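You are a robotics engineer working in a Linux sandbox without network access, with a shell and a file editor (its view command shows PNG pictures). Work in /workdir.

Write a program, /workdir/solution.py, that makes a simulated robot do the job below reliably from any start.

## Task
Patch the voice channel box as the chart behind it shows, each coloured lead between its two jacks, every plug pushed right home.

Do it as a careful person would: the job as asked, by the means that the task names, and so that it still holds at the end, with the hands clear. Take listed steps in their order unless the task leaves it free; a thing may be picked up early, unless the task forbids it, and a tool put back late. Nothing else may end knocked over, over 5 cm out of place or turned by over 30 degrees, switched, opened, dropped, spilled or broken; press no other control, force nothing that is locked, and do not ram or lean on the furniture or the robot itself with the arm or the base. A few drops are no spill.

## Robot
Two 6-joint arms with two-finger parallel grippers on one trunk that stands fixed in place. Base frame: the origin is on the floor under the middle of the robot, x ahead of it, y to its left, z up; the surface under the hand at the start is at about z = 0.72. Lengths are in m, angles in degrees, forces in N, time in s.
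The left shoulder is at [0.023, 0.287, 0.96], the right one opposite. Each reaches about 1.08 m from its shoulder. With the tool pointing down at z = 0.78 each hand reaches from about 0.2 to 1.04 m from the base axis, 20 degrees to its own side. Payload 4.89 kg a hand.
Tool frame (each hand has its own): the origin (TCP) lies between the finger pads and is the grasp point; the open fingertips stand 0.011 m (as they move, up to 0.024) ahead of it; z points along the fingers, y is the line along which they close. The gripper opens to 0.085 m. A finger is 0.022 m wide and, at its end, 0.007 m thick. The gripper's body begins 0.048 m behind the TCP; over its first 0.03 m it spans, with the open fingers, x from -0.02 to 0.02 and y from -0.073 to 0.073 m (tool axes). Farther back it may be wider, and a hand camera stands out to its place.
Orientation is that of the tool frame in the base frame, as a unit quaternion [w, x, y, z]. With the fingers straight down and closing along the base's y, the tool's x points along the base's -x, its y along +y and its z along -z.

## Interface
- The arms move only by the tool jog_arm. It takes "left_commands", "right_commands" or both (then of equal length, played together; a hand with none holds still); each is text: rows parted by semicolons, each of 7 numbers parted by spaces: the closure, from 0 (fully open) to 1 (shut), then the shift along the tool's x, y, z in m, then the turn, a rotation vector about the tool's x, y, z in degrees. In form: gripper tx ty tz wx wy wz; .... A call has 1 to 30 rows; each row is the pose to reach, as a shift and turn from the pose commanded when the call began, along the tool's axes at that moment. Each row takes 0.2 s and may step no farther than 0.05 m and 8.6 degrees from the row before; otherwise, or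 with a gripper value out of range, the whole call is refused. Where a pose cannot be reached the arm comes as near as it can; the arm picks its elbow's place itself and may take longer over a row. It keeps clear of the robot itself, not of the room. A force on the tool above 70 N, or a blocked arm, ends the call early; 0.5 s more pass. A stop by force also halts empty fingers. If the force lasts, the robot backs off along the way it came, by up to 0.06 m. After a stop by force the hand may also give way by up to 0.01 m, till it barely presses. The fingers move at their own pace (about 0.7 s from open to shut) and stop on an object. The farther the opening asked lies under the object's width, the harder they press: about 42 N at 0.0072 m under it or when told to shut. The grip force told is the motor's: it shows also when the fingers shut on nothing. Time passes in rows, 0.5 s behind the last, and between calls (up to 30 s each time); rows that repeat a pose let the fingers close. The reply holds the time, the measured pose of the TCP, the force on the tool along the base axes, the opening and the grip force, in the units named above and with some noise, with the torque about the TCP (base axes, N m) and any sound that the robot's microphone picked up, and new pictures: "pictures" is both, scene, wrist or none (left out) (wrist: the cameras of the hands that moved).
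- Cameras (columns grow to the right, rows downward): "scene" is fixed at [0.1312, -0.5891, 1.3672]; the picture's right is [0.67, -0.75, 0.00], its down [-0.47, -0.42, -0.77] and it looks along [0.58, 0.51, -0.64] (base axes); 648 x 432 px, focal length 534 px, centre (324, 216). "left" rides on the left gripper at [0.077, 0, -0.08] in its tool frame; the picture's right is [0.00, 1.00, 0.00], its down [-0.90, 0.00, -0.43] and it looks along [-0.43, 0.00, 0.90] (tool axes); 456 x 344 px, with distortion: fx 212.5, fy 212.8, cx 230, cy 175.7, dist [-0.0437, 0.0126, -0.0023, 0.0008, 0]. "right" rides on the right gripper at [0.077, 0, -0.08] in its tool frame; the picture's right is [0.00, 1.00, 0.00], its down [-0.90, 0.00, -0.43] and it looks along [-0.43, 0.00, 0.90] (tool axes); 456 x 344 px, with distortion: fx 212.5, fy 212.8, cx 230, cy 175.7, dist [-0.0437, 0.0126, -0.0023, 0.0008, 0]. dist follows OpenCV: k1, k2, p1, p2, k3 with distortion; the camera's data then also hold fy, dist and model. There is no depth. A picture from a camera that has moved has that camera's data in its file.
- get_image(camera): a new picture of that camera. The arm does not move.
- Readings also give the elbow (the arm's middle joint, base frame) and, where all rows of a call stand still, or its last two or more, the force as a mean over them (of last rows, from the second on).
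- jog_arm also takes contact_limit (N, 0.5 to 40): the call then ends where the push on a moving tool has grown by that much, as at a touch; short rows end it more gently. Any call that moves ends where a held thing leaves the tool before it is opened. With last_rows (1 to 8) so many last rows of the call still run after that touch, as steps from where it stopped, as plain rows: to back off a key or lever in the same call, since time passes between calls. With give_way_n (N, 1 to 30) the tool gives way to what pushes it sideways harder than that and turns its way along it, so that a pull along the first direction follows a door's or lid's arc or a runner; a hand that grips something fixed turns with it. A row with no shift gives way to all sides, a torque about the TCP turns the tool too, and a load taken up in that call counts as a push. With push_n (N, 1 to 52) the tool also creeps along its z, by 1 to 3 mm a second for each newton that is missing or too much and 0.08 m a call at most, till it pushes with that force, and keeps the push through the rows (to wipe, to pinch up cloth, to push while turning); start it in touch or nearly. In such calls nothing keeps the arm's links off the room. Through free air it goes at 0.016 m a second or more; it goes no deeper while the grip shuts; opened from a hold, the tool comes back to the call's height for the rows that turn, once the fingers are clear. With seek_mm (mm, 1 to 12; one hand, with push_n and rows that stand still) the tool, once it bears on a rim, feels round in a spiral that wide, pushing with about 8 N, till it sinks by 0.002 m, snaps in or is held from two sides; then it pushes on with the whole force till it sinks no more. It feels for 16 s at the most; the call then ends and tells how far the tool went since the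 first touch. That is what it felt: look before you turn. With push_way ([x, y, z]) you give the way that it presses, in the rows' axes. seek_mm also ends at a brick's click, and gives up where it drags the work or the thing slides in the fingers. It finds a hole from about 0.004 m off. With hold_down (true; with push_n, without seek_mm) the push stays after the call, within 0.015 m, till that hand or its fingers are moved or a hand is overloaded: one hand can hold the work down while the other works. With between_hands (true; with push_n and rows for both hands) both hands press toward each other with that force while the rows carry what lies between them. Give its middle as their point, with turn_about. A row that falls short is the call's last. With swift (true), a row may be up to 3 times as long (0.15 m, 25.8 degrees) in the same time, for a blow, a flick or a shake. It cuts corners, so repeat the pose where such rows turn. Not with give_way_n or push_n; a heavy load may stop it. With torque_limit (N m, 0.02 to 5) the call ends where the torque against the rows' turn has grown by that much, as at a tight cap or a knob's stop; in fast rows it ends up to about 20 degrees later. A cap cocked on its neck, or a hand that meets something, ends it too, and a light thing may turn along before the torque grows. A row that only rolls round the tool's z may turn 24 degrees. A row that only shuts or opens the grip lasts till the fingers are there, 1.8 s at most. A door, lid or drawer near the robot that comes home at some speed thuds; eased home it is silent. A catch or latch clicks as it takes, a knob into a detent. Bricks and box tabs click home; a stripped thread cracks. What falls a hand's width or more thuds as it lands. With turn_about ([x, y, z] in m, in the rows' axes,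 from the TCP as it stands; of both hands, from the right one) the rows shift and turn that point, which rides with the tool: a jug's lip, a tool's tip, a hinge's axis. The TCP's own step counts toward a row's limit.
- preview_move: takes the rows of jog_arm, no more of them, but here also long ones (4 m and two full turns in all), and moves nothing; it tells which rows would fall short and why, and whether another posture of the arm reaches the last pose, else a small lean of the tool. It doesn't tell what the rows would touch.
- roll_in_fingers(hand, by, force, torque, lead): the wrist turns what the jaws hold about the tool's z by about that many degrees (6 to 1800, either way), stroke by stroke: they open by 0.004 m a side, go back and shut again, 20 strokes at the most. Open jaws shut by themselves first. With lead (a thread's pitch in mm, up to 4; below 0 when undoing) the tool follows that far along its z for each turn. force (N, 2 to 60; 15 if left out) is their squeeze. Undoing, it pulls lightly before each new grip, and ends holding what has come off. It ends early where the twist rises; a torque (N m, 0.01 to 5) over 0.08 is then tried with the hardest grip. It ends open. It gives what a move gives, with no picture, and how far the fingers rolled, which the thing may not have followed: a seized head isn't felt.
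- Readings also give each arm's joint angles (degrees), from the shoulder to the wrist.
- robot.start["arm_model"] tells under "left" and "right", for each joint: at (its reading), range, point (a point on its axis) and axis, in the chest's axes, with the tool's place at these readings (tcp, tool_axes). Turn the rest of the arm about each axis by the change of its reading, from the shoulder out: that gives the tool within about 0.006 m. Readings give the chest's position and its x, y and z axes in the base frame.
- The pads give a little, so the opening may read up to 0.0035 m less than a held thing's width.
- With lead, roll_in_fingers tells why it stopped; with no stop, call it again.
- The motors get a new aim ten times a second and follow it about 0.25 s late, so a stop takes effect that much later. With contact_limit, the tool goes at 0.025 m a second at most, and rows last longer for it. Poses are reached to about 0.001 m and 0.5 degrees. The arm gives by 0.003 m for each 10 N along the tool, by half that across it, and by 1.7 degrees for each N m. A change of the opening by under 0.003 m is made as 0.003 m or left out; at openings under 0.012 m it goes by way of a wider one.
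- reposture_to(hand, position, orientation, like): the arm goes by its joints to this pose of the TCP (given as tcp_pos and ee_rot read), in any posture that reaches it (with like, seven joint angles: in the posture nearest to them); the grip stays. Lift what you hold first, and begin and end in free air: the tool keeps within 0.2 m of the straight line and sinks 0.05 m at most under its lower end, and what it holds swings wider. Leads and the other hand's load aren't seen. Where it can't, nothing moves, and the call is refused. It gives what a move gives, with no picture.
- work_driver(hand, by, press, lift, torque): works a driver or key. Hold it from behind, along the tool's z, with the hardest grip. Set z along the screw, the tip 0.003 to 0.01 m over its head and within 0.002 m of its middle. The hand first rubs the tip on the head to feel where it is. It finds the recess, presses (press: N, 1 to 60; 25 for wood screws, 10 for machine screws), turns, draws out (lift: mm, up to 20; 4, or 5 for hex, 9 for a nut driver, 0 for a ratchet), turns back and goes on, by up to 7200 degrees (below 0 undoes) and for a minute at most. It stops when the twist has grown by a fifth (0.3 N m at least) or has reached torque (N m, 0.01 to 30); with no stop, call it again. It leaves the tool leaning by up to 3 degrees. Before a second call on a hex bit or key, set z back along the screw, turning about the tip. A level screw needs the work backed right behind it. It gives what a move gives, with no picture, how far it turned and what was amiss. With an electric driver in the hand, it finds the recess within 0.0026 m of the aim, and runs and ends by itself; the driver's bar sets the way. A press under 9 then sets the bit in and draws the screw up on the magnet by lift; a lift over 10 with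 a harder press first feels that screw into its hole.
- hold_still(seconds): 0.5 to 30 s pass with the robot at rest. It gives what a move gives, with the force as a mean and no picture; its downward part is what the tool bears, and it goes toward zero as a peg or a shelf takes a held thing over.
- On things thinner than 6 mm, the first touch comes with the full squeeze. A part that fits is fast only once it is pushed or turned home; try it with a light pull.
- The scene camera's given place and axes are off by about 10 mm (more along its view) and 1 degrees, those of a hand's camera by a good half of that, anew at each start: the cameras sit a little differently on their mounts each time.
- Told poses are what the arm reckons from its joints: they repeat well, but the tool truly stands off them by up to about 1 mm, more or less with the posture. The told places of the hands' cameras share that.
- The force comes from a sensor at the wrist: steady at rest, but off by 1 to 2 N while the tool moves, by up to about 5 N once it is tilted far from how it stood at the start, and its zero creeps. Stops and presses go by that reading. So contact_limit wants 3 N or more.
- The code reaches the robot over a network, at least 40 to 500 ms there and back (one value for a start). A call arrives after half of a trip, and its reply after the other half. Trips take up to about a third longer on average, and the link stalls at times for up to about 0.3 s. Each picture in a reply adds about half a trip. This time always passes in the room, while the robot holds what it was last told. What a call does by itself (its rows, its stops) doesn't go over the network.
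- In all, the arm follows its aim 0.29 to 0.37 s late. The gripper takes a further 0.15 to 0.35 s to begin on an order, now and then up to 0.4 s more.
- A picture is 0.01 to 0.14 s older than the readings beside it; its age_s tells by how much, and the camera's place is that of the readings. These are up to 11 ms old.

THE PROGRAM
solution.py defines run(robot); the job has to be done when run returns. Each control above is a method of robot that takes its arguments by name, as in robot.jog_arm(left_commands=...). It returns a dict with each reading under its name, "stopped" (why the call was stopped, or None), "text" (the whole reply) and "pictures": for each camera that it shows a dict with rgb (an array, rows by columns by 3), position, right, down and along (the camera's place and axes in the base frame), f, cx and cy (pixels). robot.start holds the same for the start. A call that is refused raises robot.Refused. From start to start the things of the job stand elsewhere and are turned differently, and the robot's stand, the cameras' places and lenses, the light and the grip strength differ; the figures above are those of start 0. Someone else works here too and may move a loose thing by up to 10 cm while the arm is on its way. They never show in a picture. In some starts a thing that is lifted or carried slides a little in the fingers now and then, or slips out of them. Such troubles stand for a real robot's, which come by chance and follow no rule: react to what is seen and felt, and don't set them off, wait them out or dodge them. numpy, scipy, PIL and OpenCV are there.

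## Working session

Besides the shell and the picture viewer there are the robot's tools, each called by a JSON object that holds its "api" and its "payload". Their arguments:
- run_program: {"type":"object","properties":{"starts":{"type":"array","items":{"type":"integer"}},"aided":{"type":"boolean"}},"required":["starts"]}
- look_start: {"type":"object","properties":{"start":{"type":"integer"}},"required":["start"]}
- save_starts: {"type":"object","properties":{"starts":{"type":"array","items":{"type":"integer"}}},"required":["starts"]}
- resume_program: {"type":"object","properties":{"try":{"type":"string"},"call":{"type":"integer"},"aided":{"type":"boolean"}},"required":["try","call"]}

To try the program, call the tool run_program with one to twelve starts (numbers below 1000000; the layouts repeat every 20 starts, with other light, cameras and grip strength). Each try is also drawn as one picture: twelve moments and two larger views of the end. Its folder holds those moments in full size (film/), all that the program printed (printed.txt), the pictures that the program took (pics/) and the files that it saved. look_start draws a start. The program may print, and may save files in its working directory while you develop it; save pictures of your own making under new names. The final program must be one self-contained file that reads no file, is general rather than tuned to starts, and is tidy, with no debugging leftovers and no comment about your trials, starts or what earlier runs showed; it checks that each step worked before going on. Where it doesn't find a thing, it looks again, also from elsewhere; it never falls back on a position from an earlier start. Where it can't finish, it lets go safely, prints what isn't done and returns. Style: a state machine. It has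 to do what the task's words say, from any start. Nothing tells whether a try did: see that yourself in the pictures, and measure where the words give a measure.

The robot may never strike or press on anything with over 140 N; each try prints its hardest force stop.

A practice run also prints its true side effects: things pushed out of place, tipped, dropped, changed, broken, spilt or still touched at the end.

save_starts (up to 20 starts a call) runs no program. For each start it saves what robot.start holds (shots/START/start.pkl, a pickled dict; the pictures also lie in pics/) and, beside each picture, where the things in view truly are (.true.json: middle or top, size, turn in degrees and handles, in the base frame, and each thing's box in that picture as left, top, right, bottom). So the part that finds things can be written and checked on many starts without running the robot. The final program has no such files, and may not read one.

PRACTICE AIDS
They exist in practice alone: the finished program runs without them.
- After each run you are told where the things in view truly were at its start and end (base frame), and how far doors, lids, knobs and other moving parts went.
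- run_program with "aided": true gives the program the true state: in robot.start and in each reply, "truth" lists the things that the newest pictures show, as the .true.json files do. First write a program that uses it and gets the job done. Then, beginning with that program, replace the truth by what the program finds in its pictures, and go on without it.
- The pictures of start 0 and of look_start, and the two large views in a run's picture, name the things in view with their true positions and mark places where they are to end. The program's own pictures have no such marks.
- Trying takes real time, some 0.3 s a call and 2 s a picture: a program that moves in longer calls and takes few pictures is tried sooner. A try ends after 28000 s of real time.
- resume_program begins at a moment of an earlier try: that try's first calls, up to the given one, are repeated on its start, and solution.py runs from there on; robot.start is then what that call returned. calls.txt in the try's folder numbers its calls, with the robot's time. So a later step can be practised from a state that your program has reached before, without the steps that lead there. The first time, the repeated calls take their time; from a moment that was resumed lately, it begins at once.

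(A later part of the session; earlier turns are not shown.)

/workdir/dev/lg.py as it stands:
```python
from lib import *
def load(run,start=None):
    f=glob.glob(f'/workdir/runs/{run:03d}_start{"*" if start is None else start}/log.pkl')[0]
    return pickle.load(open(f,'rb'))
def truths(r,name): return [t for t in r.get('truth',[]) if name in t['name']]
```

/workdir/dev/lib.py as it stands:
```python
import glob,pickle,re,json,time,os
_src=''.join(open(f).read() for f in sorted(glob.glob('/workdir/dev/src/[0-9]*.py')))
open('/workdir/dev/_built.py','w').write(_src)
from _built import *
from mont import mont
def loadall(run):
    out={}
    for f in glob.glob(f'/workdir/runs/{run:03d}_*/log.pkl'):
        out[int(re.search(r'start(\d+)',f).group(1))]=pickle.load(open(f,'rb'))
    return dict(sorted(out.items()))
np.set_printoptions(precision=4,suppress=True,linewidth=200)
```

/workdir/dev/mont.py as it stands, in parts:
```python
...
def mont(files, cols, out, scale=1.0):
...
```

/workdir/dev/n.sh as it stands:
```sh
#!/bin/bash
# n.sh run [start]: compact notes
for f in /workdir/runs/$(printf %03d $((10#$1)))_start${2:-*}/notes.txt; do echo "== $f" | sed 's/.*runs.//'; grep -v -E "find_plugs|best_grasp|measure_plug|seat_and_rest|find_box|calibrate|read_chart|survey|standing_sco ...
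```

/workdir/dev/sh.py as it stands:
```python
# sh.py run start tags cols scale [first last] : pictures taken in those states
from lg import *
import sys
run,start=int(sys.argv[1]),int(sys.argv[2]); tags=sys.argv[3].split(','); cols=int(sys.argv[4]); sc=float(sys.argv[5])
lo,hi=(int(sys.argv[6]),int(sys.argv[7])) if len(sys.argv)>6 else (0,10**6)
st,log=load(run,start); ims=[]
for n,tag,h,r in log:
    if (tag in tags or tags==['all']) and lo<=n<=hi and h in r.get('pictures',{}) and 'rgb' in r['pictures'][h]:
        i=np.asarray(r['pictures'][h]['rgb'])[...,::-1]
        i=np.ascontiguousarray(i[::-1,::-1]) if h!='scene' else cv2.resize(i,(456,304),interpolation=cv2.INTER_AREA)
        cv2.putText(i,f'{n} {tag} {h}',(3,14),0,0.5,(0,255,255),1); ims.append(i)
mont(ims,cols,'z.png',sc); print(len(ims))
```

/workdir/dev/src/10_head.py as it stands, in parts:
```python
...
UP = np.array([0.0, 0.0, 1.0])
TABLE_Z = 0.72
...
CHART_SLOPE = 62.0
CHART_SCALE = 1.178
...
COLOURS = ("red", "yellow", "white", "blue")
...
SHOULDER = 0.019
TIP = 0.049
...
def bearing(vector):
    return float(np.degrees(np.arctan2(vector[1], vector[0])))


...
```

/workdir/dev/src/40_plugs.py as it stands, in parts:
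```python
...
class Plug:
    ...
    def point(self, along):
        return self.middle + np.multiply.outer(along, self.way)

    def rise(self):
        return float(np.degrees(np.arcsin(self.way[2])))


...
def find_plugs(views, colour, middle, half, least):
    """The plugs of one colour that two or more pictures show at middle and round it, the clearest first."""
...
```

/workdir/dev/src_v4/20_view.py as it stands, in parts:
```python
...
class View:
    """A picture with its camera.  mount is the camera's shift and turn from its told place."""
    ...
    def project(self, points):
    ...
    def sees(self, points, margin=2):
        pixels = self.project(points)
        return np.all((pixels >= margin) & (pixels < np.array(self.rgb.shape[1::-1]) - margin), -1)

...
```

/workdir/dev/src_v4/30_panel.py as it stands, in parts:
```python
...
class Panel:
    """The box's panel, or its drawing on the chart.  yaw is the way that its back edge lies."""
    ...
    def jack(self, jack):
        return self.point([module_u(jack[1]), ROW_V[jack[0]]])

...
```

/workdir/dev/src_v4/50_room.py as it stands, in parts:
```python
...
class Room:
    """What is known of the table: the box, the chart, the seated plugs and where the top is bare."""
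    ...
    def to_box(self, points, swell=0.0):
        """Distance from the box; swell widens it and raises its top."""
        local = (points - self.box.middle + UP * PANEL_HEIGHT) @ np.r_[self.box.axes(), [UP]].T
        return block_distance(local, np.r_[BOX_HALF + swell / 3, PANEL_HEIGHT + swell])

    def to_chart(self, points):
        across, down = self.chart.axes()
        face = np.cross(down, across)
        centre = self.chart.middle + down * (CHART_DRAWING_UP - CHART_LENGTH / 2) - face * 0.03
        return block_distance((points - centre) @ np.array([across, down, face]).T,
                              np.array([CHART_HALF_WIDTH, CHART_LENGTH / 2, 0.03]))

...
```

```bash
cd /workdir/dev; ./n.sh 37 13 | grep -v tight | sed -n '/white/,/yellow/p' | head -60; grep -h standing ../runs/037_*/notes.txt | awk '{printf "%s %s; ", $4,$5}'
```

```text
[129] locate white O4 
[154] stage white O4 
[164] let_go white O4 
[169] measure_box white O4 
[174] locate white O4 
[196] carry white O4 
[204] line_up white O4 
[206] enter white O4 true 0.1 1.0 109.7 tilt 2 pitch 45
[209] push white O4 true 1.1 1.1 26.7 tilt 3 pitch 46
[210] ! push right [0.7742, 0.0168, 0.7928] F [-3.1, 2.2, 22.4] o143 lim 27 snap 
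[212] proud_by 0.0 true 1.0 2.0 6.7 tilt 1 pitch 46
[212] release white O4 true 1.0 2.0 6.7 tilt 1 pitch 46
[219] locate white I3 
[249] carry white I3 
[252] line_up white I3 
[254] enter white I3 true 43.5 -39.3 6.7 tilt 0 pitch 55
[256] missed [0.5 0. 7. ] true 2.5 0.9 54.7 tilt 172 pitch 56
[259] missed [2. 0. 6.5] true 2.3 -0.1 54.7 tilt 173 pitch 58
[262] missed [-0.5 0. 6.7] true 3.3 -0.2 54.7 tilt 170 pitch 55
[266] push white I3 true 3.2 -1.2 53.7 tilt 171 pitch 56
[268] regrip white I3 true 8.1 -2.0 33.7 tilt 147 pitch 56
[270] grip_standing white I3 true 30.2 -15.7 12.7 tilt 87 pitch 45
[271] release white I3 true 32.5 -14.0 12.7 tilt 86 pitch 45
[278] locate white I3 
[302] locate white I3 
[329] locate white I3 
[337] reach_in white O4 
[342] ! reach_in left [0.7685, 0.0151, 0.8027] F [-0.8, 0.6, 2.3] o245 lim 8 r7 contact
[342] release white O4 true 1.0 2.0 6.7 tilt 0 pitch 45
[349] locate white I3 
[370] locate white I3 
[397] locate white I3 
[424] locate white I3 
[445] locate white I3 
[466] locate white I3 
[493] locate white I3 
[520] locate white I3 
[546] locate yellow O2 
white ('OUT',; yellow ('IN',; yellow ('IN',; white 0.45; red 0.97; blue 0.98; white 0.30; red 0.83; yellow 0.95; blue 0.87; yellow 0.89; white ('IN',; white ('IN',; blue 0.81; blue 0.97; white 0.27; red 0.96; white 0.30; red 0.84; white ('OUT',; red 0.97; yellow 0.82; yellow 0.86; white 0.12; white 0.29; red 0.81; blue 0.84; blue 0.98; white ('IN',; yellow ('IN',; red ('IN',; red ('IN',; red ('IN',; red ('IN',; red ('IN',; red ('IN',; red ('IN',; red ('IN',; yellow 0.84; blue 0.54; red 0.85; white 0.26; yellow 0.90; blue 0.80; red 0.95; white 0.14; white ('IN',; yellow 0.84; blue 0.91; red 0.84; red 0.98; blue 0.86; white 0.20; yellow 0.91; white ('IN',; white 0.28; yellow 0.90; red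 0.98; white 0.24; blue 0.98; blue 0.74; yellow 0.81; red 0.85; white 0.63; blue 0.65; red 0.78; blue 0.82; red 0.98; yellow 0.91; yellow 0.88; white 0.30; white 0.13; blue 0.88; white 0.36; red 0.83; red 0.97; blue 0.97; yellow 0.90; yellow 0.87; 
```

```bash
cd /workdir/dev; grep -E "^\[(39[0-9]|4[0-4][0-9]) " ../runs/037_start10/notes.txt | grep -v tight | cut -c1-200; grep -E "^\[(21[9]|2[2-5][0-9]|2[7-9][0-9]|30[0-9]) " ../runs/037_start13/notes.txt | grep -v tight | cut -c1-200; python3 sh.py 37 10 all 4 0.7 395 425; cp z.png z1.png;  python3 sh.py 37 13 all 4 0.7 219 300
```

```text
[392 1052s] let_go yellow ('OUT', 2) 
[397 1064s]     find_box check_box 1.2
[397 1064s] locate yellow ('OUT', 2) 
[401 1069s]     find_plugs yellow (0.497,-0.041,0.720 b-167 e57 s0.75) (0.540,-0.036,0.725 b14 e-57 s0.63)
[405 1074s]     find_plugs yellow (0.504,-0.042,0.749 b-174 e-13 s0.80)
[412 1092s]     find_plugs yellow (0.754,-0.067,0.787 b157 e30 s0.64)
[419 1108s]     find_plugs yellow (0.558,-0.035,0.731 b-22 e31 s0.75)
[425 1118s]     find_plugs yellow 
[430 1127s]     find_plugs yellow (0.515,-0.058,0.726 b-128 e0 s0.72) (0.549,-0.033,0.727 b9 e78 s0.70)
[434 1132s]     find_plugs yellow (0.505,-0.043,0.742 b-175 e-17 s0.80)
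[440 1141s]     find_plugs yellow (0.505,-0.042,0.748 b-175 e-16 s0.80)
[446 1152s]     find_plugs yellow (0.875,0.019,0.782 b119 e23 s0.86) (0.929,-0.210,0.818 b167 e7 s0.74)
[446 1152s]     best_grasp  -> None
[448 1155s]     find_box check_box 0.9
[448 1155s] locate yellow ('OUT', 2) 
[219 673s]     find_box check_box 2.1
[219 673s] locate white ('IN', 3) 
[223 681s]     find_plugs white (0.764,-0.134,0.730 b-128 e4 s0.94)
[231 697s]     find_plugs white (0.766,-0.134,0.726 b52 e0 s0.89)
[231 697s]     best_grasp (0.766,-0.134,0.726 b52 e0 s0.89) -> right (0.766,-0.134,0.726 b52 e0 s0.89) pitch -35 yaw -128 direct True merit 1.24
[243 730s]     measure_plug 3 (0.764,-0.134,0.729 b51 e-1 s0.87) err along -25.8 side 1.4 up -2.2 rise 1
[249 748s] carry white ('IN', 3) 
[252 768s] line_up white ('IN', 3) 
[253 768s]     find_box line_up 2.9
[254 774s] enter white ('IN', 3) true 43.5 -39.3 6.7 tilt 0 pitch 55
[256 783s]     missed [0.5 0.  7. ] true 2.5 0.9 54.7 tilt 172 pitch 56
[259 791s]     missed [2.  0.  6.5] true 2.3 -0.1 54.7 tilt 173 pitch 58
[270 819s] grip_standing white ('IN', 3) true 30.2 -15.7 12.7 tilt 87 pitch 45
[271 821s] release white ('IN', 3) true 32.5 -14.0 12.7 tilt 86 pitch 45
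[278 842s]     find_box check_box 1.8
[278 842s] locate white ('IN', 3) 
[282 849s]     find_plugs white (0.941,0.051,0.807 b101 e8 s0.68) (1.007,0.115,0.726 b95 e0 s0.67)
[286 864s]     find_plugs white 
[294 880s]     find_plugs white (0.771,0.037,0.780 b47 e43 s0.71) (0.962,0.181,0.740 b104 e23 s0.60)
[300 893s]     find_plugs white (0.767,0.039,0.777 b-18 e-14 s0.94)
[300 893s]     best_grasp (0.767,0.039,0.777 b-18 e-14 s0.94) -> None
[302 898s]     find_box check_box 0.1
[302 898s] locate white ('IN', 3) 
[306 904s]     find_plugs white (0.766,0.039,0.779 b-16 e-16 s0.92) (0.994,0.242,0.729 b163 e42 s0.67)
11
19
```

View /workdir/dev/z1.png

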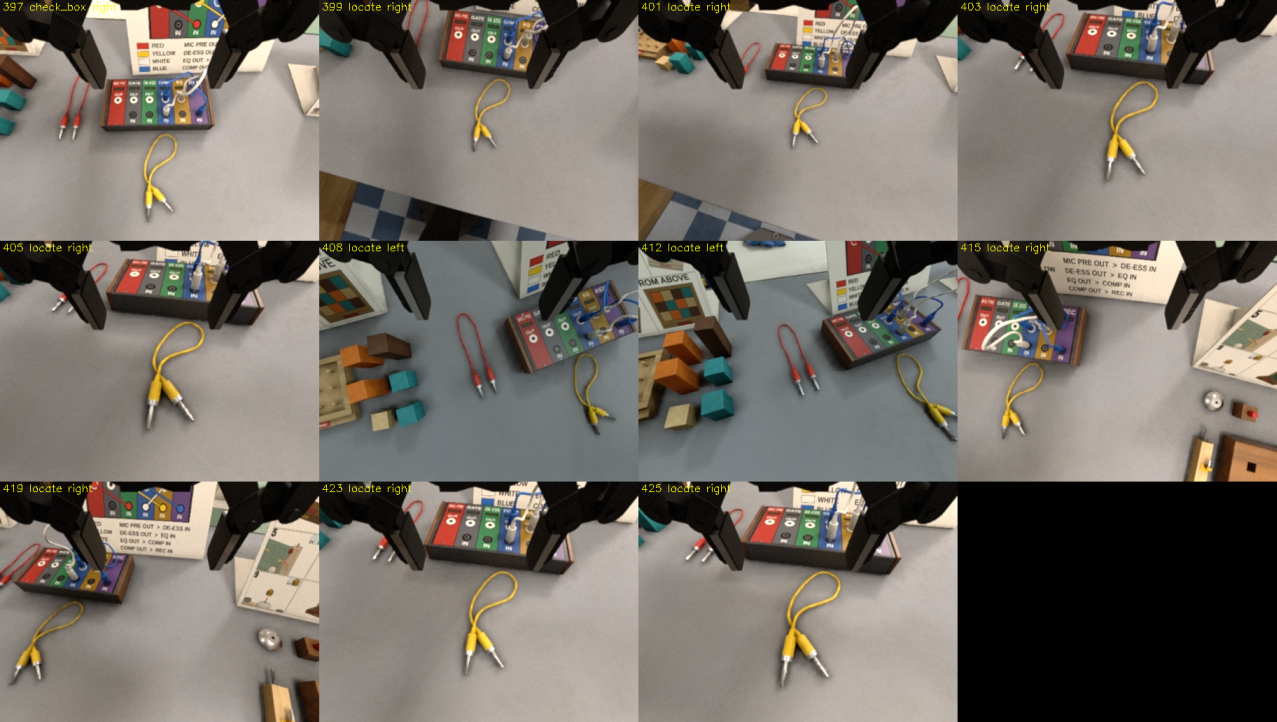

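View /workdir/dev/z.png

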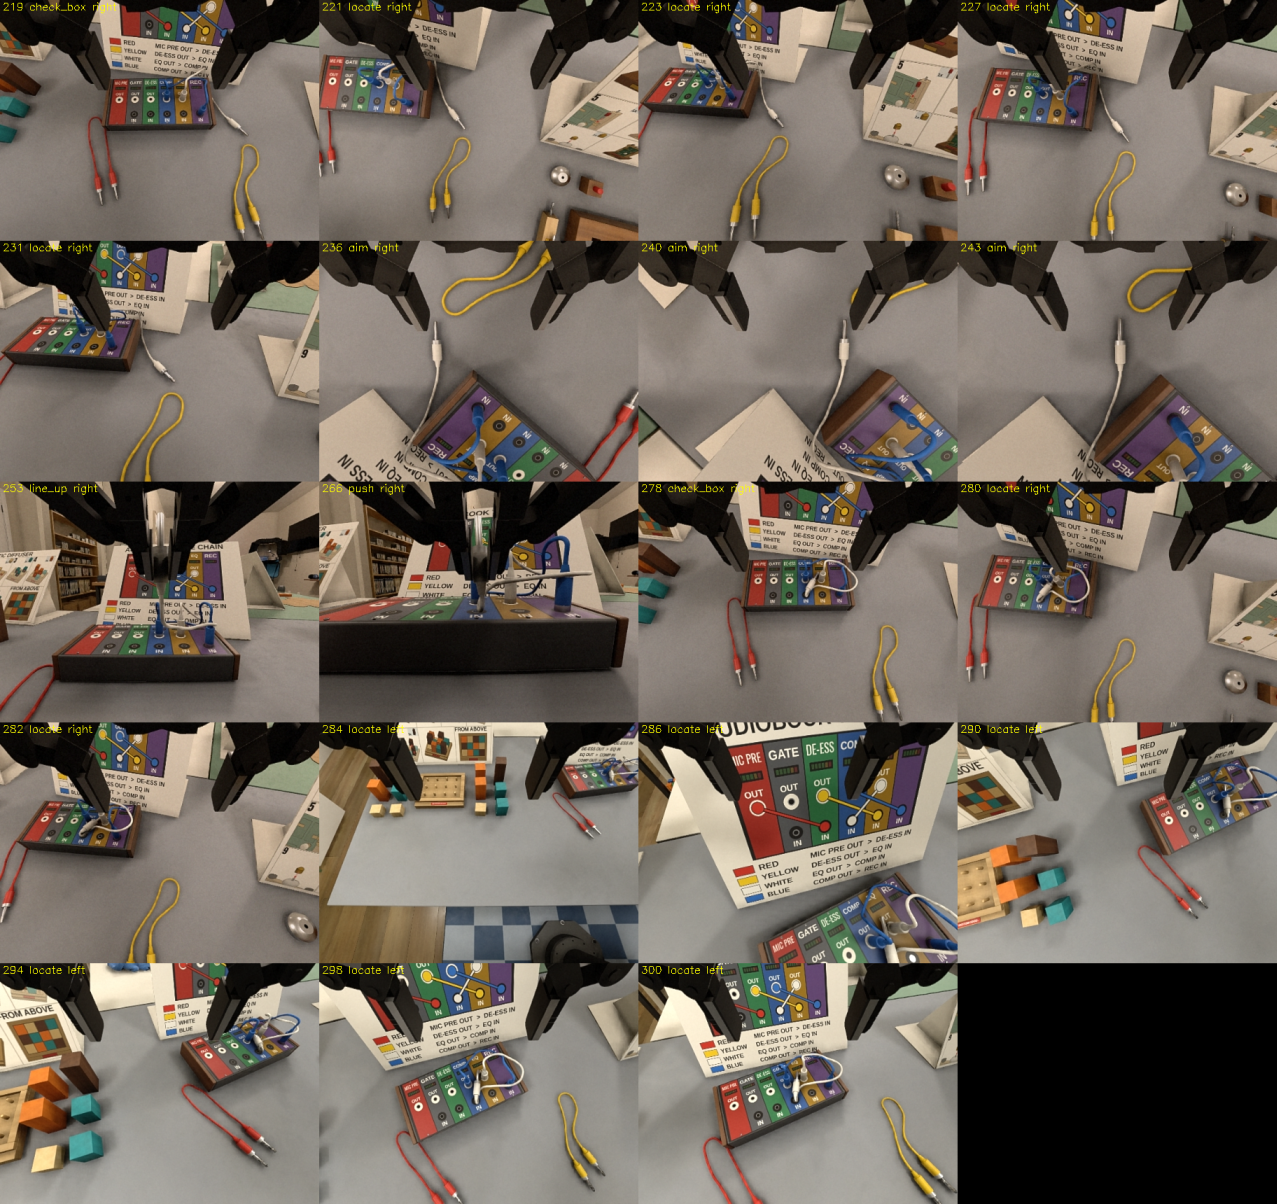

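```bash
cd /workdir/dev; awk -F'[][ ]' '$2>=329 && $2<=546' ../runs/037_start13/notes.txt | grep -v -E "tight|find_box|find_plugs" | cut -c1-200; for s in 1 11 12; do ./n.sh 37 $s | grep -v -E "tight|proud_by -|proud_by 0" | grep -B4 -A14 -E "put_down|back_out|reach_in" | head -70; done
```

```text
[329 976s] locate white ('IN', 3) 
[337 992s]     best_grasp (0.767,0.039,0.777 b-17 e-12 s0.92) -> None
[337 992s] reach_in white ('OUT', 4) 
[342 1012s]   ! reach_in left [0.7685, 0.0151, 0.8027] F [-0.8, 0.6, 2.3] open 0.0245 lim 8  stopped in row 7 (left hand): contact
[342 1012s] release white ('OUT', 4) true 1.0 2.0 6.7 tilt 0 pitch 45
[349 1034s] locate white ('IN', 3) 
[357 1052s]     best_grasp (0.767,0.038,0.781 b-8 e-8 s0.92) -> left (0.767,0.038,0.781 b-8 e-8 s0.92) pitch -15 yaw -188 direct False merit -0.14
[363 1068s]     measure_plug 2 (0.769,0.038,0.788 b-7 e19 s0.83) err along -6.5 side 1.5 up -16.4 rise -29
[370 1094s] locate white ('IN', 3) 
[378 1112s]     best_grasp (0.767,0.038,0.779 b-11 e-16 s0.92) -> right (0.767,0.038,0.779 b-11 e-16 s0.92) pitch -15 yaw 169 direct False merit -0.24
[389 1142s]     measure_plug 3 (0.768,0.039,0.780 b-10 e-13 s0.84) err along 0.5 side 0.9 up -1.7 rise 3
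[397 1172s] locate white ('IN', 3) 
[405 1191s]     best_grasp (0.767,0.038,0.780 b-9 e-12 s0.92) -> right (0.767,0.038,0.780 b-9 e-12 s0.92) pitch -15 yaw 171 direct False merit -0.21
[416 1221s]     measure_plug 3 (0.768,0.039,0.780 b-9 e-13 s0.83) err along 0.2 side 0.9 up -1.9 rise 3
[424 1251s] locate white ('IN', 3) 
[432 1269s]     best_grasp (0.767,0.038,0.779 b-9 e-10 s0.92) -> left (0.767,0.038,0.779 b-9 e-10 s0.92) pitch -15 yaw -189 direct False merit -0.16
[438 1286s]     measure_plug 2 (0.769,0.038,0.785 b-7 e14 s0.83) err along -4.4 side 1.2 up -12.8 rise -24
[445 1311s] locate white ('IN', 3) 
[453 1330s]     best_grasp (0.767,0.038,0.780 b-9 e-12 s0.93) -> left (0.767,0.038,0.780 b-9 e-12 s0.93) pitch -15 yaw -189 direct False merit -0.16
[459 1346s]     measure_plug 2 (0.770,0.038,0.787 b-7 e20 s0.83) err along -7.1 side 1.4 up -15.4 rise -30
[466 1372s] locate white ('IN', 3) 
[474 1390s]     best_grasp (0.766,0.038,0.781 b-10 e-11 s0.92) -> right (0.766,0.038,0.781 b-10 e-11 s0.92) pitch -15 yaw 170 direct False merit -0.21
[485 1420s]     measure_plug 3 (0.768,0.039,0.780 b-9 e-14 s0.83) err along 0.3 side 0.7 up -1.4 rise 4
[493 1451s] locate white ('IN', 3) 
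[501 1469s]     best_grasp (0.767,0.038,0.779 b-10 e-13 s0.93) -> right (0.767,0.038,0.779 b-10 e-13 s0.93) pitch -15 yaw 170 direct False merit -0.23
[512 1499s]     measure_plug 3 (0.768,0.039,0.780 b-9 e-15 s0.83) err along 0.1 side 0.5 up -1.3 rise 5
[520 1530s] locate white ('IN', 3) 
[528 1548s]     best_grasp (0.767,0.038,0.781 b-10 e-14 s0.92) -> right (0.767,0.038,0.781 b-10 e-14 s0.92) pitch -15 yaw 170 direct False merit -0.22
[539 1578s]     measure_plug 3 (0.768,0.039,0.780 b-9 e-13 s0.85) err along 0.5 side 0.8 up -1.6 rise 3
[546 1603s] locate yellow ('OUT', 2) 
[206] release white O4 true 0.9 0.2 6.2 tilt 1 pitch 46
[213] locate white I3 
[238] carry white I3 
[240] ! carry right [0.577, -0.0294, 0.8993] F [-2.9, 1.0, -4.7] o133 lim 8 r29 contact
[241] put_down white I3 
[242] ! put_down right [0.577, -0.029, 0.7786] F [-3.2, 2.4, -3.9] o133 lim 5 r28 contact
[242] let_go white I3 
[248] locate white I3 
[296] locate white I3 
[354] reach_in white O4 
[363] grip_standing white O4 true 0.9 0.0 6.2 tilt 0 pitch 45
[364] unplug white O4 true 1.0 -1.0 6.2 tilt 1 pitch 45
[365] ! unplug left [0.7155, -0.0465, 0.8358] F [-3.3, 2.1, 0.1] o137 lim 35 pop 
[365] carry white O4 
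[373] line_up white O4 
[375] enter white O4 true 2.1 -0.5 110.2 tilt 2 pitch 45
[378] push white O4 true 1.9 0.5 26.2 tilt 2 pitch 46
[379] ! push left [0.715, -0.0433, 0.7929] F [-7.1, 3.6, 22.1] o133 lim 27 snap 
[381] release white O4 true 1.2 -0.8 6.2 tilt 1 pitch 46
[388] locate white I3 
[432] locate white I3 
[459] stage white I3 
[463] ! stage right [0.5677, -0.0716, 1.1111] F [4.0, -2.3, -0.2] o141 lim 3.5 r25 contact
[470] let_go white I3 
[33] measure_box blue O3 
[38] locate blue O3 
[58] carry blue O3 
[60] !! reach carry right row 12 (row 12: joint 3 at its end (1 is at the shoulder); short by 0.006 m and 0.0 degrees)
[61] put_down blue O3 
[61] let_go blue O3 
[62] ! let_go right [0.7688, -0.1768, 0.9351] F [-1.0, 0.7, -1.0] o251 lim None thud 
[63] !! reach withdraw right row 2 (row 2: joint 3 at its end (1 is at the shoulder); short by 0.005 m and 0.0 degrees)
[65] measure_box blue O3 
[70] locate blue O3 
[90] carry blue O3 
[100] line_up blue O3 
[103] enter blue O3 true 2.8 -0.6 107.8 tilt 1 pitch 55
[105] missed [ 0.5 0. -2.6] true 3.8 -0.8 35.8 tilt 2 pitch 56
[108] missed [ 5. 0. -1.8] true 4.8 -0.9 35.8 tilt 7 pitch 62
[111] missed [ 9. 0. -1.2] true 5.9 -0.1 35.8 tilt 12 pitch 66
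[114] missed [-4. 0. 5.9] true 0.8 -0.3 27.8 tilt 6 pitch 51
[117] missed [-6.5 0. 5.6] true 0.8 -0.3 27.8 tilt 6 pitch 48
[120] missed [-2. 0. -2.8] true 2.8 -0.6 35.8 tilt 1 pitch 53
[123] missed [ 7. 0. -1.4] true 4.9 0.1 35.8 tilt 9 pitch 64
[126] missed [ 9. -1.5 -1.2] true 5.6 -2.1 35.8 tilt 12 pitch 66
[128] back_out blue O3 true 6.8 -1.2 38.8 tilt 12 pitch 66
[130] stage blue O3 
[139] let_go blue O3 
[144] measure_box blue O3 
[148] locate blue O3 
[171] carry blue O3 
[180] line_up blue O3 
[182] enter blue O3 true 0.9 0.4 108.6 tilt 2 pitch 45
[184] missed [0.5 0. 0.3] true 0.9 0.4 33.6 tilt 0 pitch 46
[187] missed [ 4. 0. -0.7] true 1.5 -0.3 34.6 tilt 4 pitch 50
[191] push blue O3 true 0.9 0.4 24.6 tilt 1 pitch 43
[192] ! push left [0.7108, 0.0553, 0.7912] F [-4.9, 2.8, 23.5] o135 lim 27 snap 
[194] release blue O3 true 0.9 0.5 5.6 tilt 0 pitch 43
[202] locate blue I5 
[228] carry blue I5 
[168] release blue I5 true -0.1 0.2 5.6 tilt 1 pitch 41
[174] locate white O4 
[196] carry white O4 
[198] !! reach carry right row 11 (row 11: joint 3 at its end (1 is at the shoulder); short by 0.005 m and 4.0 degrees)
[199] put_down white O4 
[199] let_go white O4 
[200] ! let_go right [0.712, 0.2588, 0.976] F [-0.2, -0.1, 1.6] o252 lim None thud 
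[201] !! reach withdraw right row 5 (row 5: joint 3 at its end (1 is at the shoulder); short by 0.006 m and 0.0 degrees)
[205] locate white O4 
[226] carry white O4 
[235] line_up white O4 
[237] enter white O4 true 0.5 -0.6 109.6 tilt 8 pitch 50
[239] missed [0.5 0. 0.3] true 1.5 -0.6 34.6 tilt 8 pitch 51
[243] push white O4 true 1.5 0.4 25.6 tilt 4 pitch 55
[244] ! push left [0.7654, -0.0724, 0.7922] F [-4.8, 6.5, 25.5] o133 lim 27 snap 
[246] release white O4 true -0.5 0.4 5.6 tilt 1 pitch 55
[253] locate white I3 
[284] stage white I3 
[289] ! stage right [0.6218, -0.1178, 1.1159] F [2.1, 0.7, -2.6] o14 lim 3.5 r25 contact
```

```bash
cd /workdir/dev; python3 - <<'E'
from lg import *
st,log=load(37,13)
for n,tag,h,r in log:
    if (337<=n<=344 or 389<=n<=396 or 363<=n<=368) and 'clock' in r:
        T=[(np.round(t['centre'],3),t['tilt']) for t in r.get('truth',[]) if t['name']=='white jumper plug'][1:]
        print(n,tag,h,r.get(h+'_tcp_pos'),r.get(h+'_force'),r.get(h+'_opening'),(r.get('stopped') or '')[:20],T)
st,log=load(37,1)
for n,tag,h,r in log:
    if 233<=n<=243 and 'clock' in r:
        T=[(np.round(t['centre'],3),t['tilt']) for t in r.get('truth',[]) if t['name']=='white jumper plug']
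        print(n,tag,h,r.get(h+'_tcp_pos'),r.get(h+'_force'),r.get(h+'_opening'),(r.get('stopped') or '')[:20],T)
E
python3 sh.py 37 13 aim 3 1 380 390; cp z.png z1.png; python3 sh.py 37 1 all 4 0.7 212 262
```

```text
338 reach_in left [0.6439, 0.0282, 0.931] [-0.4, 0.1, 1.9] 0.0853  [(array([0.781, 0.036, 0.776]), 83)]
339 reach_in left [0.6435, 0.028, 0.9311] [-0.9, 1.0, 2.0] 0.0245  [(array([0.781, 0.036, 0.776]), 83)]
340 reach_in left [0.7061, 0.0216, 0.8439] [-0.3, 0.5, 2.4] 0.0245  [(array([0.781, 0.036, 0.776]), 83)]
341 reach_in left [0.7536, 0.0175, 0.8172] [-0.4, 0.7, 1.8] 0.0245  [(array([0.781, 0.036, 0.776]), 83)]
342 reach_in left [0.7685, 0.0151, 0.8027] [-0.8, 0.6, 2.3] 0.0245 stopped in row 7 (le [(array([0.781, 0.04 , 0.775]), 79)]
343 release left [0.7682, 0.0151, 0.803] [-0.7, 0.5, 2.0] 0.0218  [(array([0.781, 0.038, 0.775]), 79)]
344 release left [0.7466, 0.0174, 0.8244] [-0.9, 0.7, 2.1] 0.0218  [(array([0.781, 0.038, 0.775]), 80)]
364 take left [0.7487, 0.0413, 0.8806] [0.0, 0.4, 1.7] 0.0248  [(array([0.781, 0.038, 0.775]), 80)]
365 take left [0.7622, 0.0396, 0.826] [-0.4, 0.8, 1.5] 0.0248  [(array([0.781, 0.038, 0.775]), 80)]
366 take left [0.7623, 0.0383, 0.8181] [-1.7, 0.0, 1.9] 0.0248 stopped in row 7 (le [(array([0.781, 0.038, 0.775]), 80)]
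367 withdraw left [0.7546, 0.0388, 0.9069] [-0.7, -0.1, 1.4] 0.0248  [(array([0.781, 0.038, 0.775]), 80)]
368 check_box left [0.7126, 0.0467, 0.9604] [-0.3, -0.2, 1.3] 0.0853  [(array([0.781, 0.038, 0.775]), 80)]
390 take right [0.7489, 0.041, 0.8794] [-1.1, 0.1, 0.2] 0.0245  [(array([0.781, 0.038, 0.775]), 80)]
391 take right [0.7651, 0.0395, 0.8222] [-1.3, -0.1, 0.6] 0.0245  [(array([0.781, 0.038, 0.775]), 80)]
392 take right [0.7648, 0.0392, 0.8189] [-1.4, -0.2, 1.3] 0.0245 stopped in row 4 (ri [(array([0.781, 0.038, 0.775]), 80)]
393 withdraw right [0.757, 0.0408, 0.9079] [-0.8, 0.0, -0.3] 0.0248  [(array([0.781, 0.038, 0.775]), 80)]
394 check_box right [0.5679, -0.2682, 1.0064] [0.0, 0.3, -0.1] 0.0248  [(array([0.781, 0.038, 0.775]), 80)]
395 check_box right [0.3889, -0.5593, 1.0991] [-0.2, 0.4, 0.0] 0.0248  [(array([0.781, 0.038, 0.775]), 80)]
396 check_box left [0.6697, 0.0541, 1.0151] [0.1, 0.7, 0.3] 0.0853  [(array([0.781, 0.038, 0.775]), 80)]
233 take right [0.6063, -0.086, 0.8167] [4.2, -2.0, 2.3] 0.0248  [(array([ 0.735, -0.049,  0.772]), 1), (array([ 0.55 , -0.106,  0.728]), 81)]
234 take right [0.5677, -0.0996, 0.7732] [2.8, -1.3, 1.4] 0.0248  [(array([ 0.735, -0.049,  0.772]), 1), (array([ 0.55 , -0.106,  0.728]), 81)]
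235 take right [0.5681, -0.0996, 0.75] [2.7, -1.8, 2.5] 0.0248  [(array([ 0.735, -0.049,  0.772]), 1), (array([ 0.55 , -0.106,  0.728]), 81)]
236 take right [0.568, -0.0996, 0.7534] [2.1, -1.3, 1.5] 0.0248  [(array([ 0.735, -0.049,  0.772]), 1), (array([ 0.55 , -0.106,  0.728]), 81)]
237 take right [0.5681, -0.0996, 0.7534] [2.1, -1.3, 1.8] 0.0137  [(array([ 0.735, -0.049,  0.772]), 1), (array([ 0.55 , -0.106,  0.727]), 83)]
238 take right [0.5868, -0.093, 0.8172] [2.4, -1.7, 0.8] 0.0137  [(array([ 0.735, -0.049,  0.772]), 1), (array([ 0.569, -0.099,  0.791]), 83)]
239 carry right [0.5872, -0.0927, 0.8994] [2.4, -1.4, 0.6] 0.0137  [(array([ 0.735, -0.049,  0.772]), 0), (array([ 0.57 , -0.099,  0.873]), 83)]
240 carry right [0.577, -0.0294, 0.8993] [-2.9, 1.0, -4.7] 0.0133 stopped in row 29 (r [(array([ 0.735, -0.049,  0.772]), 0), (array([ 0.598, -0.026,  0.876]), 4)]
242 put_down right [0.577, -0.029, 0.7786] [-3.2, 2.4, -3.9] 0.0133 stopped in row 28 (r [(array([ 0.735, -0.049,  0.772]), 0), (array([ 0.598, -0.026,  0.755]), 5)]
243 let_go right [0.5769, -0.0291, 0.7786] [-3.6, 1.5, -5.1] 0.0252  [(array([ 0.735, -0.049,  0.772]), 0), (array([ 0.594, -0.036,  0.737]), 64)]
3
15
```

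View /workdir/dev/z1.png

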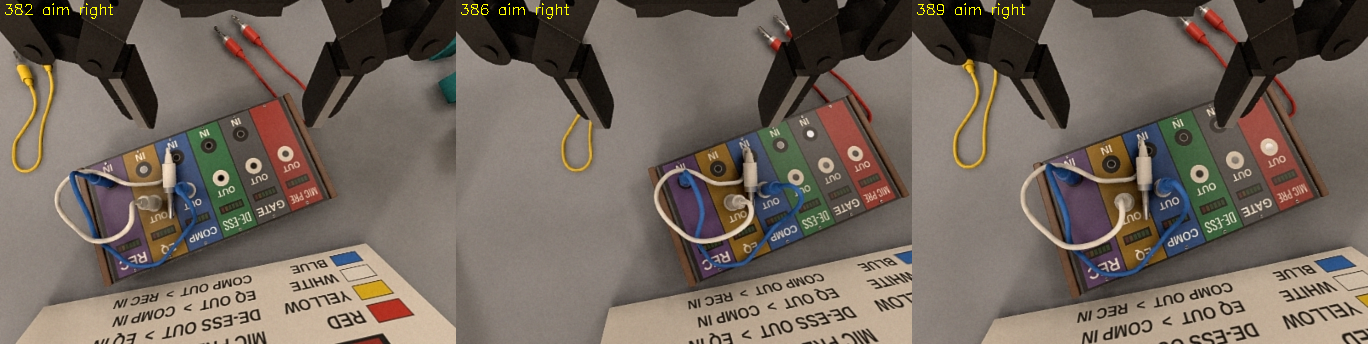

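View /workdir/dev/z.png

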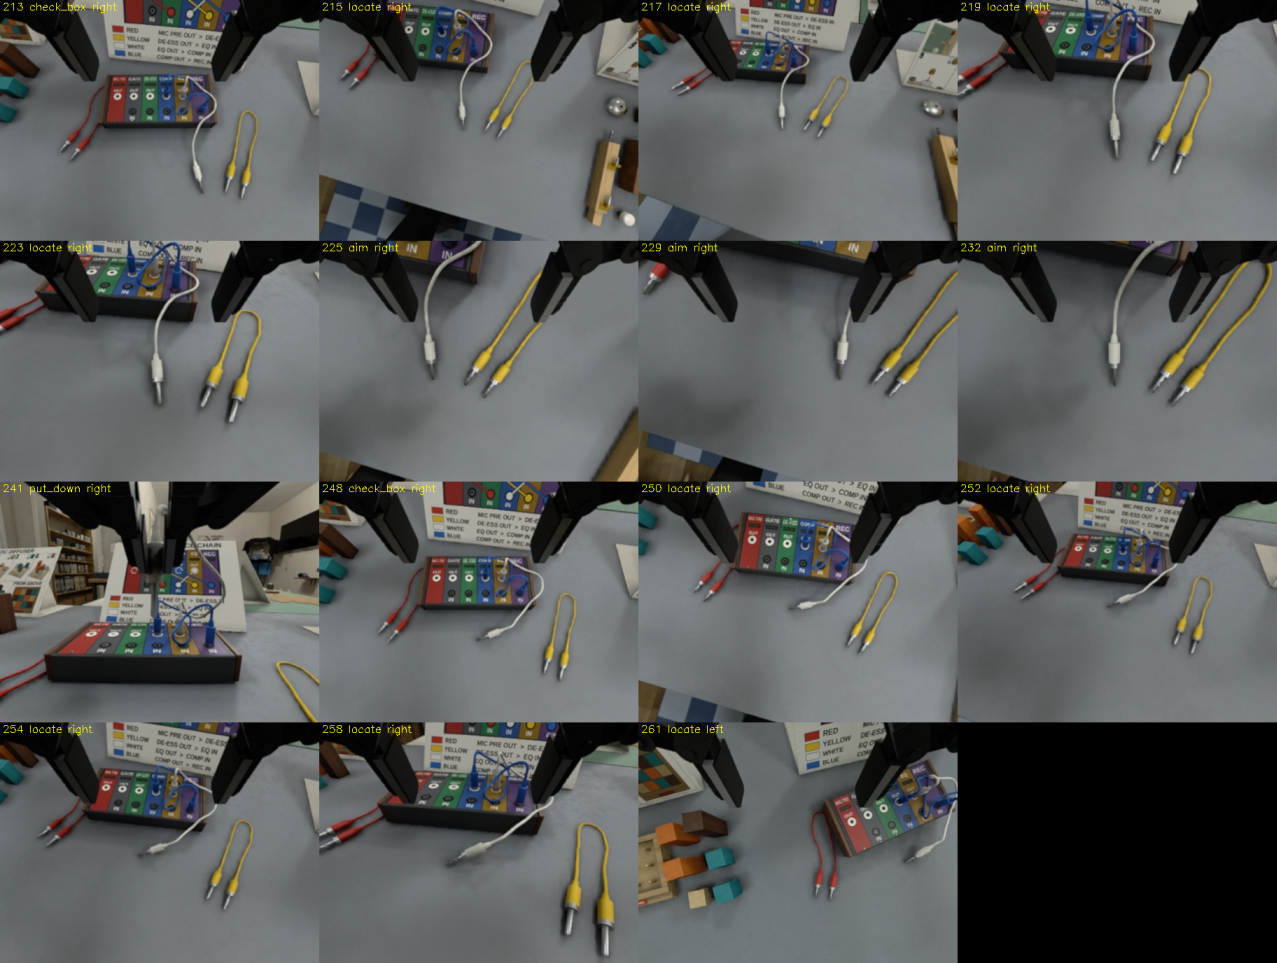

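```bash
cd /workdir/dev; awk -F'[][ ]' '$2>=248 && $2<=300' ../runs/037_start1/notes.txt | grep -E "find_plugs" | cut -c1-200|head; nproc; cat > mkset.py <<'E'
# mkset.py runs: pairs of locate views with the truth
from lg import *
import sys
S=[]
for run in sys.argv[1].split(','):
  for s,(st,log) in loadall(int(run)).items():
    P=[(n,t,h,r) for n,t,h,r in log if 'ctx' in r]
    k=0; last=None
    while k<len(P)-1:
        if P[k][1]=='locate' and P[k+1][1]=='locate' and P[k][2]==P[k+1][2]:
            c=P[k][3]['ctx']; col=c['colour']; h=P[k][2]
            T=[t for t in truths(P[k+1][3],col+' jumper plug') if not(abs(t['centre'][2]-0.772)<0.004 and t['tilt']<8)]
            vs=[View(e[3]['pictures'][h],c['arms'][h][3]) for e in P[k:k+2]]
            T=[t for t in T if all(v.sees(np.array(t['centre']),12) for v in vs)]
            sig=(col,tuple(np.round([t['centre'] for t in T],3).ravel()),tuple(np.round(vs[0].place,2)),tuple(np.round(vs[1].place,2)))
            if T and sig not in [x['sig'] for x in S[-40:]]:
                S.append(dict(id=f'{run}/{s}/{P[k][0]}',pics=[e[3]['pictures'][h] for e in P[k:k+2]],mount=c['arms'][h][3],colour=col,T=T,ctx=c,sig=sig))
            k+=2
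        else: k+=1
pickle.dump(S,open('set.pkl','wb')); print(len(S), S[0]['T'])
E
python3 mkset.py 35,37; ls -la set.pkl; df -h /workdir | tail -1
```

```text
[252 638s]     find_plugs white (0.600,-0.047,0.746 b116 e-24 s0.94)
[258 646s]     find_plugs white (0.600,-0.047,0.748 b114 e-26 s0.86)
[265 662s]     find_plugs white 
[272 676s]     find_plugs white 
[277 688s]     find_plugs white (0.599,-0.046,0.745 b115 e-25 s0.94)
[282 701s]     find_plugs white (0.600,-0.048,0.748 b114 e-26 s0.86)
[287 714s]     find_plugs white (0.600,-0.048,0.745 b121 e-39 s0.93) (0.932,-0.043,0.845 b-2 e-48 s0.85) (0.916,-0.116,0.805 b-57 e-24 s0.67) (0.922,-0.014,0.801 b125 e28 s0.66) (0.870,-0.010,0.730 b1
[292 729s]     find_plugs white (0.601,-0.047,0.747 b113 e-27 s0.87)
2
473 [{'name': 'blue jumper plug', 'centre': [0.605, -0.35, 0.727], 'size': [0.013, 0.013, 0.071], 'yaw': -98.0, 'tilt': 90, 'foot_top_z': [0.72, 0.733]}, {'name': 'blue jumper plug', 'centre': [0.6, -0.386, 0.727], 'size': [0.013, 0.013, 0.071], 'yaw': -98.0, 'tilt': 90, 'foot_top_z': [0.72, 0.733]}]
-rw-r--r-- 1 agent agent 449443298 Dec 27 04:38 set.pkl
/dev/vda        252G  6.2G   75G   8% /
```

```bash
cd /workdir/dev; cat > ev.py <<'E'
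# ev.py [step]: the detector on the saved pairs
import os; os.environ['OMP_NUM_THREADS']='1'; os.environ['OPENBLAS_NUM_THREADS']='1'
from lg import *
import sys, multiprocessing as mp
cv2.setNumThreads(1)
S=pickle.load(open('set.pkl','rb'))
def one(i):
    x=S[i]; vs=[View(p,x['mount']) for p in x['pics']]; rng=np.random.default_rng(i)
    c=np.array(x['T'][0]['centre']); m=c+rng.normal(0,0.008,3)*[1,1,0.2]
    room=Room(); room.box=Panel(*x['ctx']['box']); room.chart=Panel(*x['ctx']['chart'],CHART_SLOPE,CHART_SCALE)
    seated=[room.box.jack(j)+UP*SHOULDER for j in x['ctx']['seated']]
    P=[p for p in find_plugs(vs,x['colour'],m,(0.09,0.09),0.55) if room.to_box(p.point(np.array([0.0,SHOULDER]))).min()>0.003 and room.to_chart(p.middle)>0.008 and p.middle[2]>TABLE_Z and all(np.linalg.norm(p.middle-q)>0.02 for q in seated)]
    d=max(np.linalg.norm(v.place-c) for v in vs); out=[]; used=set()
    for t in x['T']:
        cc=np.array(t['centre'])
        if np.abs(cc-m)[:2].max()>0.07: 
            used|={k for k,p in enumerate(P) if np.linalg.norm(p.point(0.0135)-cc)<0.03}; continue
        e=[np.linalg.norm(p.point(0.0135)-cc) for p in P]; f=[np.linalg.norm(p.point(-0.0135)-cc) for p in P]
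        if e and min(e)<0.008: k=int(np.argmin(e)); out.append(('ok',P[k].score,min(e),cc[2])); used.add(k)
        elif f and min(f)<0.009: k=int(np.argmin(f)); out.append(('flip',P[k].score,min(f),cc[2])); used.add(k)
        else: out.append(('miss',0,0,cc[2]))
    out+=[('false',p.score,0,p.middle[2]) for k,p in enumerate(P) if k not in used]
    return [(x['id'],x['colour'],d)+o for o in out]
if __name__=='__main__':
    step=int(sys.argv[1]) if len(sys.argv)>1 else 1
    R=sum(mp.Pool(2).map(one,range(0,len(S),step),4),[]); pickle.dump(R,open('ev.pkl','wb'))
    for near in (True,False):
        Q=[r for r in R if (r[2]<0.385)==near]; print('near' if near else 'far',Counter(r[3] for r in Q))
        for c in COLOURS:
            ok=np.array([r[4] for r in Q if r[3]=='ok' and r[1]==c]); print(' ',c,len(ok),np.round(np.percentile(ok,[0,5,50]),2) if len(ok) else '')
        print('  miss/flip',[(r[0],r[1][0],r[3][0],round(r[4],2)) for r in Q if r[3] in('miss','flip')][:25])
        print('  false',[(r[0],r[1][0],round(r[4],2),round(r[6],3)) for r in sorted(Q,key=lambda r:-r[4]) if r[3]=='false'][:10])
E
time python3 ev.py 1 2>&1 | sed 's/np.float64//g' | cut -c1-1200
```

```text
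near Counter({'ok': 488, 'false': 188, 'miss': 69, 'flip': 3})
  red 107 [0.9  0.91 0.93]
  yellow 121 [0.7  0.72 0.92]
  white 140 [0.7  0.86 0.94]
  blue 120 [0.81 0.85 0.95]
  miss/flip [('35/6/65', 'b', 'm', 0), ('35/6/69', 'b', 'm', 0), ('35/6/73', 'b', 'm', 0), ('35/6/91', 'b', 'm', 0), ('35/6/95', 'b', 'm', 0), ('35/6/99', 'b', 'm', 0), ('35/6/107', 'b', 'm', 0), ('35/6/111', 'b', 'm', 0), ('35/6/115', 'b', 'm', 0), ('35/7/211', 'w', 'f', 0.9), ('37/1/330', 'w', 'm', 0), ('37/1/347', 'w', 'm', 0), ('37/9/231', 'w', 'm', 0), ('37/10/220', 'w', 'f', 0.89), ('37/10/399', 'y', 'm', 0), ('37/10/399', 'y', 'm', 0), ('37/10/403', 'y', 'm', 0), ('37/10/403', 'y', 'm', 0), ('37/10/423', 'y', 'm', 0), ('37/10/423', 'y', 'm', 0), ('37/10/428', 'y', 'm', 0), ('37/10/432', 'y', 'm', 0), ('37/10/436', 'y', 'm', 0), ('37/10/450', 'y', 'm', 0), ('37/10/454', 'y', 'm', 0)]
  false [('35/4/73', 'b', 0.97, (0.737)), ('37/9/282', 'y', 0.94, (0.744)), ('37/1/347', 'w', 0.93, (0.732)), ('37/12/180', 'w', 0.91, (0.734)), ('37/9/231', 'w', 0.89, (0.735)), ('35/4/73', 'b', 0.89, (0.726)), ('35/6/65', 'b', 0.88, (0.775)), ('37/12/411', 'y', 0.85, (0.761)), ('35/4/261', 'w', 0.83, (0.731)), ('37/12/39', 'b', 0.83, (0.771))]
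far Counter({'ok': 84, 'false': 41, 'miss': 22, 'flip': 2})
  red 23 [0.9  0.9  0.92]
  yellow 22 [0.69 0.69 0.89]
  white 18 [0.7  0.72 0.91]
  blue 21 [0.92 0.92 0.95]
  miss/flip [('35/6/78', 'b', 'm', 0), ('37/1/268', 'w', 'm', 0), ('37/1/318', 'w', 'm', 0), ('37/1/395', 'w', 'm', 0), ('37/10/214', 'w', 'f', 0.91), ('37/10/408', 'y', 'm', 0), ('37/10/415', 'y', 'm', 0), ('37/10/470', 'y', 'm', 0), ('37/10/470', 'y', 'm', 0), ('37/10/519', 'y', 'm', 0), ('37/10/519', 'y', 'm', 0), ('37/10/574', 'y', 'm', 0), ('37/10/581', 'y', 'm', 0), ('37/10/636', 'y', 'm', 0), ('37/10/636', 'y', 'm', 0), ('37/10/834', 'y', 'm', 0), ('37/10/910', 'y', 'm', 0), ('37/10/972', 'y', 'm', 0), ('37/10/972', 'y', 'm', 0), ('37/10/1073', 'y', 'm', 0), ('37/10/1080', 'y', 'm', 0), ('37/10/1080', 'y', 'm', 0), ('37/13/221', 'w', 'f', 0.89), ('37/13/290', 'w', 'm', 0)]
  false [('37/9/227', 'w', 0.84, (0.726)), ('37/10/834', 'y', 0.79, (0.721)), ('35/2/385', 'y', 0.77, (0.754)), ('35/5/358', 'y', 0.76, (0.757)), ('37/10/581', 'y', 0.76, (0.732)), ('37/10/972', 'y', 0.75, (0.725)), ('37/10/636', 'y', 0.75, (0.724)), ('37/10/495', 'y', 0.75, (0.731)), ('37/10/415', 'y', 0.75, (0.731)), ('37/10/495', 'y', 0.75, (0.731))]
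real	3m29.415s
user	6m26.293s
sys	0m23.846s
```

```bash
cd /workdir/dev; cat > evv.py <<'E'
from lg import *
import sys
S={x['id']:x for x in pickle.load(open('set.pkl','rb'))}; ims=[]
for i in sys.argv[1:]:
    x=S[i]; vs=[View(p,x['mount']) for p in x['pics']]; c=np.array(x['T'][0]['centre'])
    P=find_plugs(vs,x['colour'],c+[0.003,0.004,0],(0.09,0.09),0.7)
    print(i,[(t['centre'],t['tilt']) for t in x['T']],[(np.round(p.point(0.0135),3).tolist(),round(bearing(p.way)),round(p.rise()),round(p.score,2)) for p in P[:3]])
    for v in vs:
        q=v.project(c); w=int(0.07*212/np.linalg.norm(v.place-c)); k=220/(2*w)
        im=cv2.resize(cv2.getRectSubPix(np.ascontiguousarray(v.rgb[...,::-1]).astype(np.uint8),(2*w,2*w),(float(q[0]),float(q[1]))),(220,220),interpolation=cv2.INTER_CUBIC)
        for p in P[:3]:
            a,b=((v.project(p.point(np.array([0,TIP])))-q)*k+110).astype(int); cv2.circle(im,tuple(a),2,(0,255,0),-1); cv2.circle(im,tuple(b),2,(255,0,255),-1)
        im=im[::-1,::-1].copy(); cv2.putText(im,i,(3,14),0,0.45,(0,255,255),1); ims.append(im)
mont(ims,6,'z.png',1)
E
python3 evv.py 35/6/65 35/6/95 35/7/211 37/1/330 37/1/347 37/9/231 37/10/220 35/4/73 37/9/282 37/12/180 37/12/411 37/10/423
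```

```text
35/6/65 [([0.616, -0.201, 0.773], 87), ([0.615, -0.206, 0.789], 112)] [([0.611, -0.209, 0.775], 88, 4, 0.88), ([0.618, -0.206, 0.787], -174, 17, 0.85), ([0.612, -0.118, 0.767], 173, 13, 0.81)]
35/6/95 [([0.616, -0.201, 0.773], 87), ([0.615, -0.206, 0.789], 112)] [([0.616, -0.204, 0.789], -176, 19, 0.88), ([0.612, -0.118, 0.769], 171, 20, 0.83), ([0.607, -0.208, 0.788], 97, 33, 0.78)]
35/7/211 [([0.635, -0.273, 0.728], 81)] [([0.637, -0.274, 0.732], -91, -8, 0.92)]
37/1/330 [([0.594, -0.036, 0.737], 64)] [([0.595, -0.036, 0.742], 116, -24, 0.83)]
37/1/347 [([0.594, -0.036, 0.737], 64)] [([0.597, -0.036, 0.737], -126, 40, 0.92), ([0.654, 0.04, 0.664], 143, 0, 0.87)]
37/9/231 [([0.631, -0.216, 0.734], 71)] [([0.638, -0.215, 0.727], -139, -42, 0.89)]
37/10/220 [([0.685, -0.263, 0.727], 90)] [([0.697, -0.239, 0.731], 60, -1, 0.89)]
35/4/73 [([0.493, -0.022, 0.727], 90)] [([0.388, -0.088, 0.742], -176, 22, 0.97), ([0.493, -0.021, 0.726], 147, 0, 0.96)]
37/9/282 [([0.529, -0.189, 0.727], 90), ([0.548, -0.22, 0.727], 90)] [([0.549, -0.219, 0.726], -149, 0, 0.93), ([0.531, -0.189, 0.726], -149, 0, 0.92)]
37/12/180 [([0.728, 0.263, 0.727], 90), ([0.725, 0.299, 0.727], 90)] [([0.727, 0.299, 0.726], -175, 0, 0.94), ([0.753, 0.265, 0.728], -2, -23, 0.91)]
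37/12/411 [([0.618, -0.1, 0.729], 80)] [([0.619, -0.099, 0.73], -138, -16, 0.94), ([0.7, -0.031, 0.768], 40, 25, 0.85)]
37/10/423 [([0.506, -0.072, 0.727], 90), ([0.494, -0.043, 0.727], 85)] [([0.493, -0.043, 0.746], -175, -16, 0.8), ([0.499, -0.072, 0.753], -138, 50, 0.77), ([0.506, -0.069, 0.726], -130, 0, 0.74)]
```

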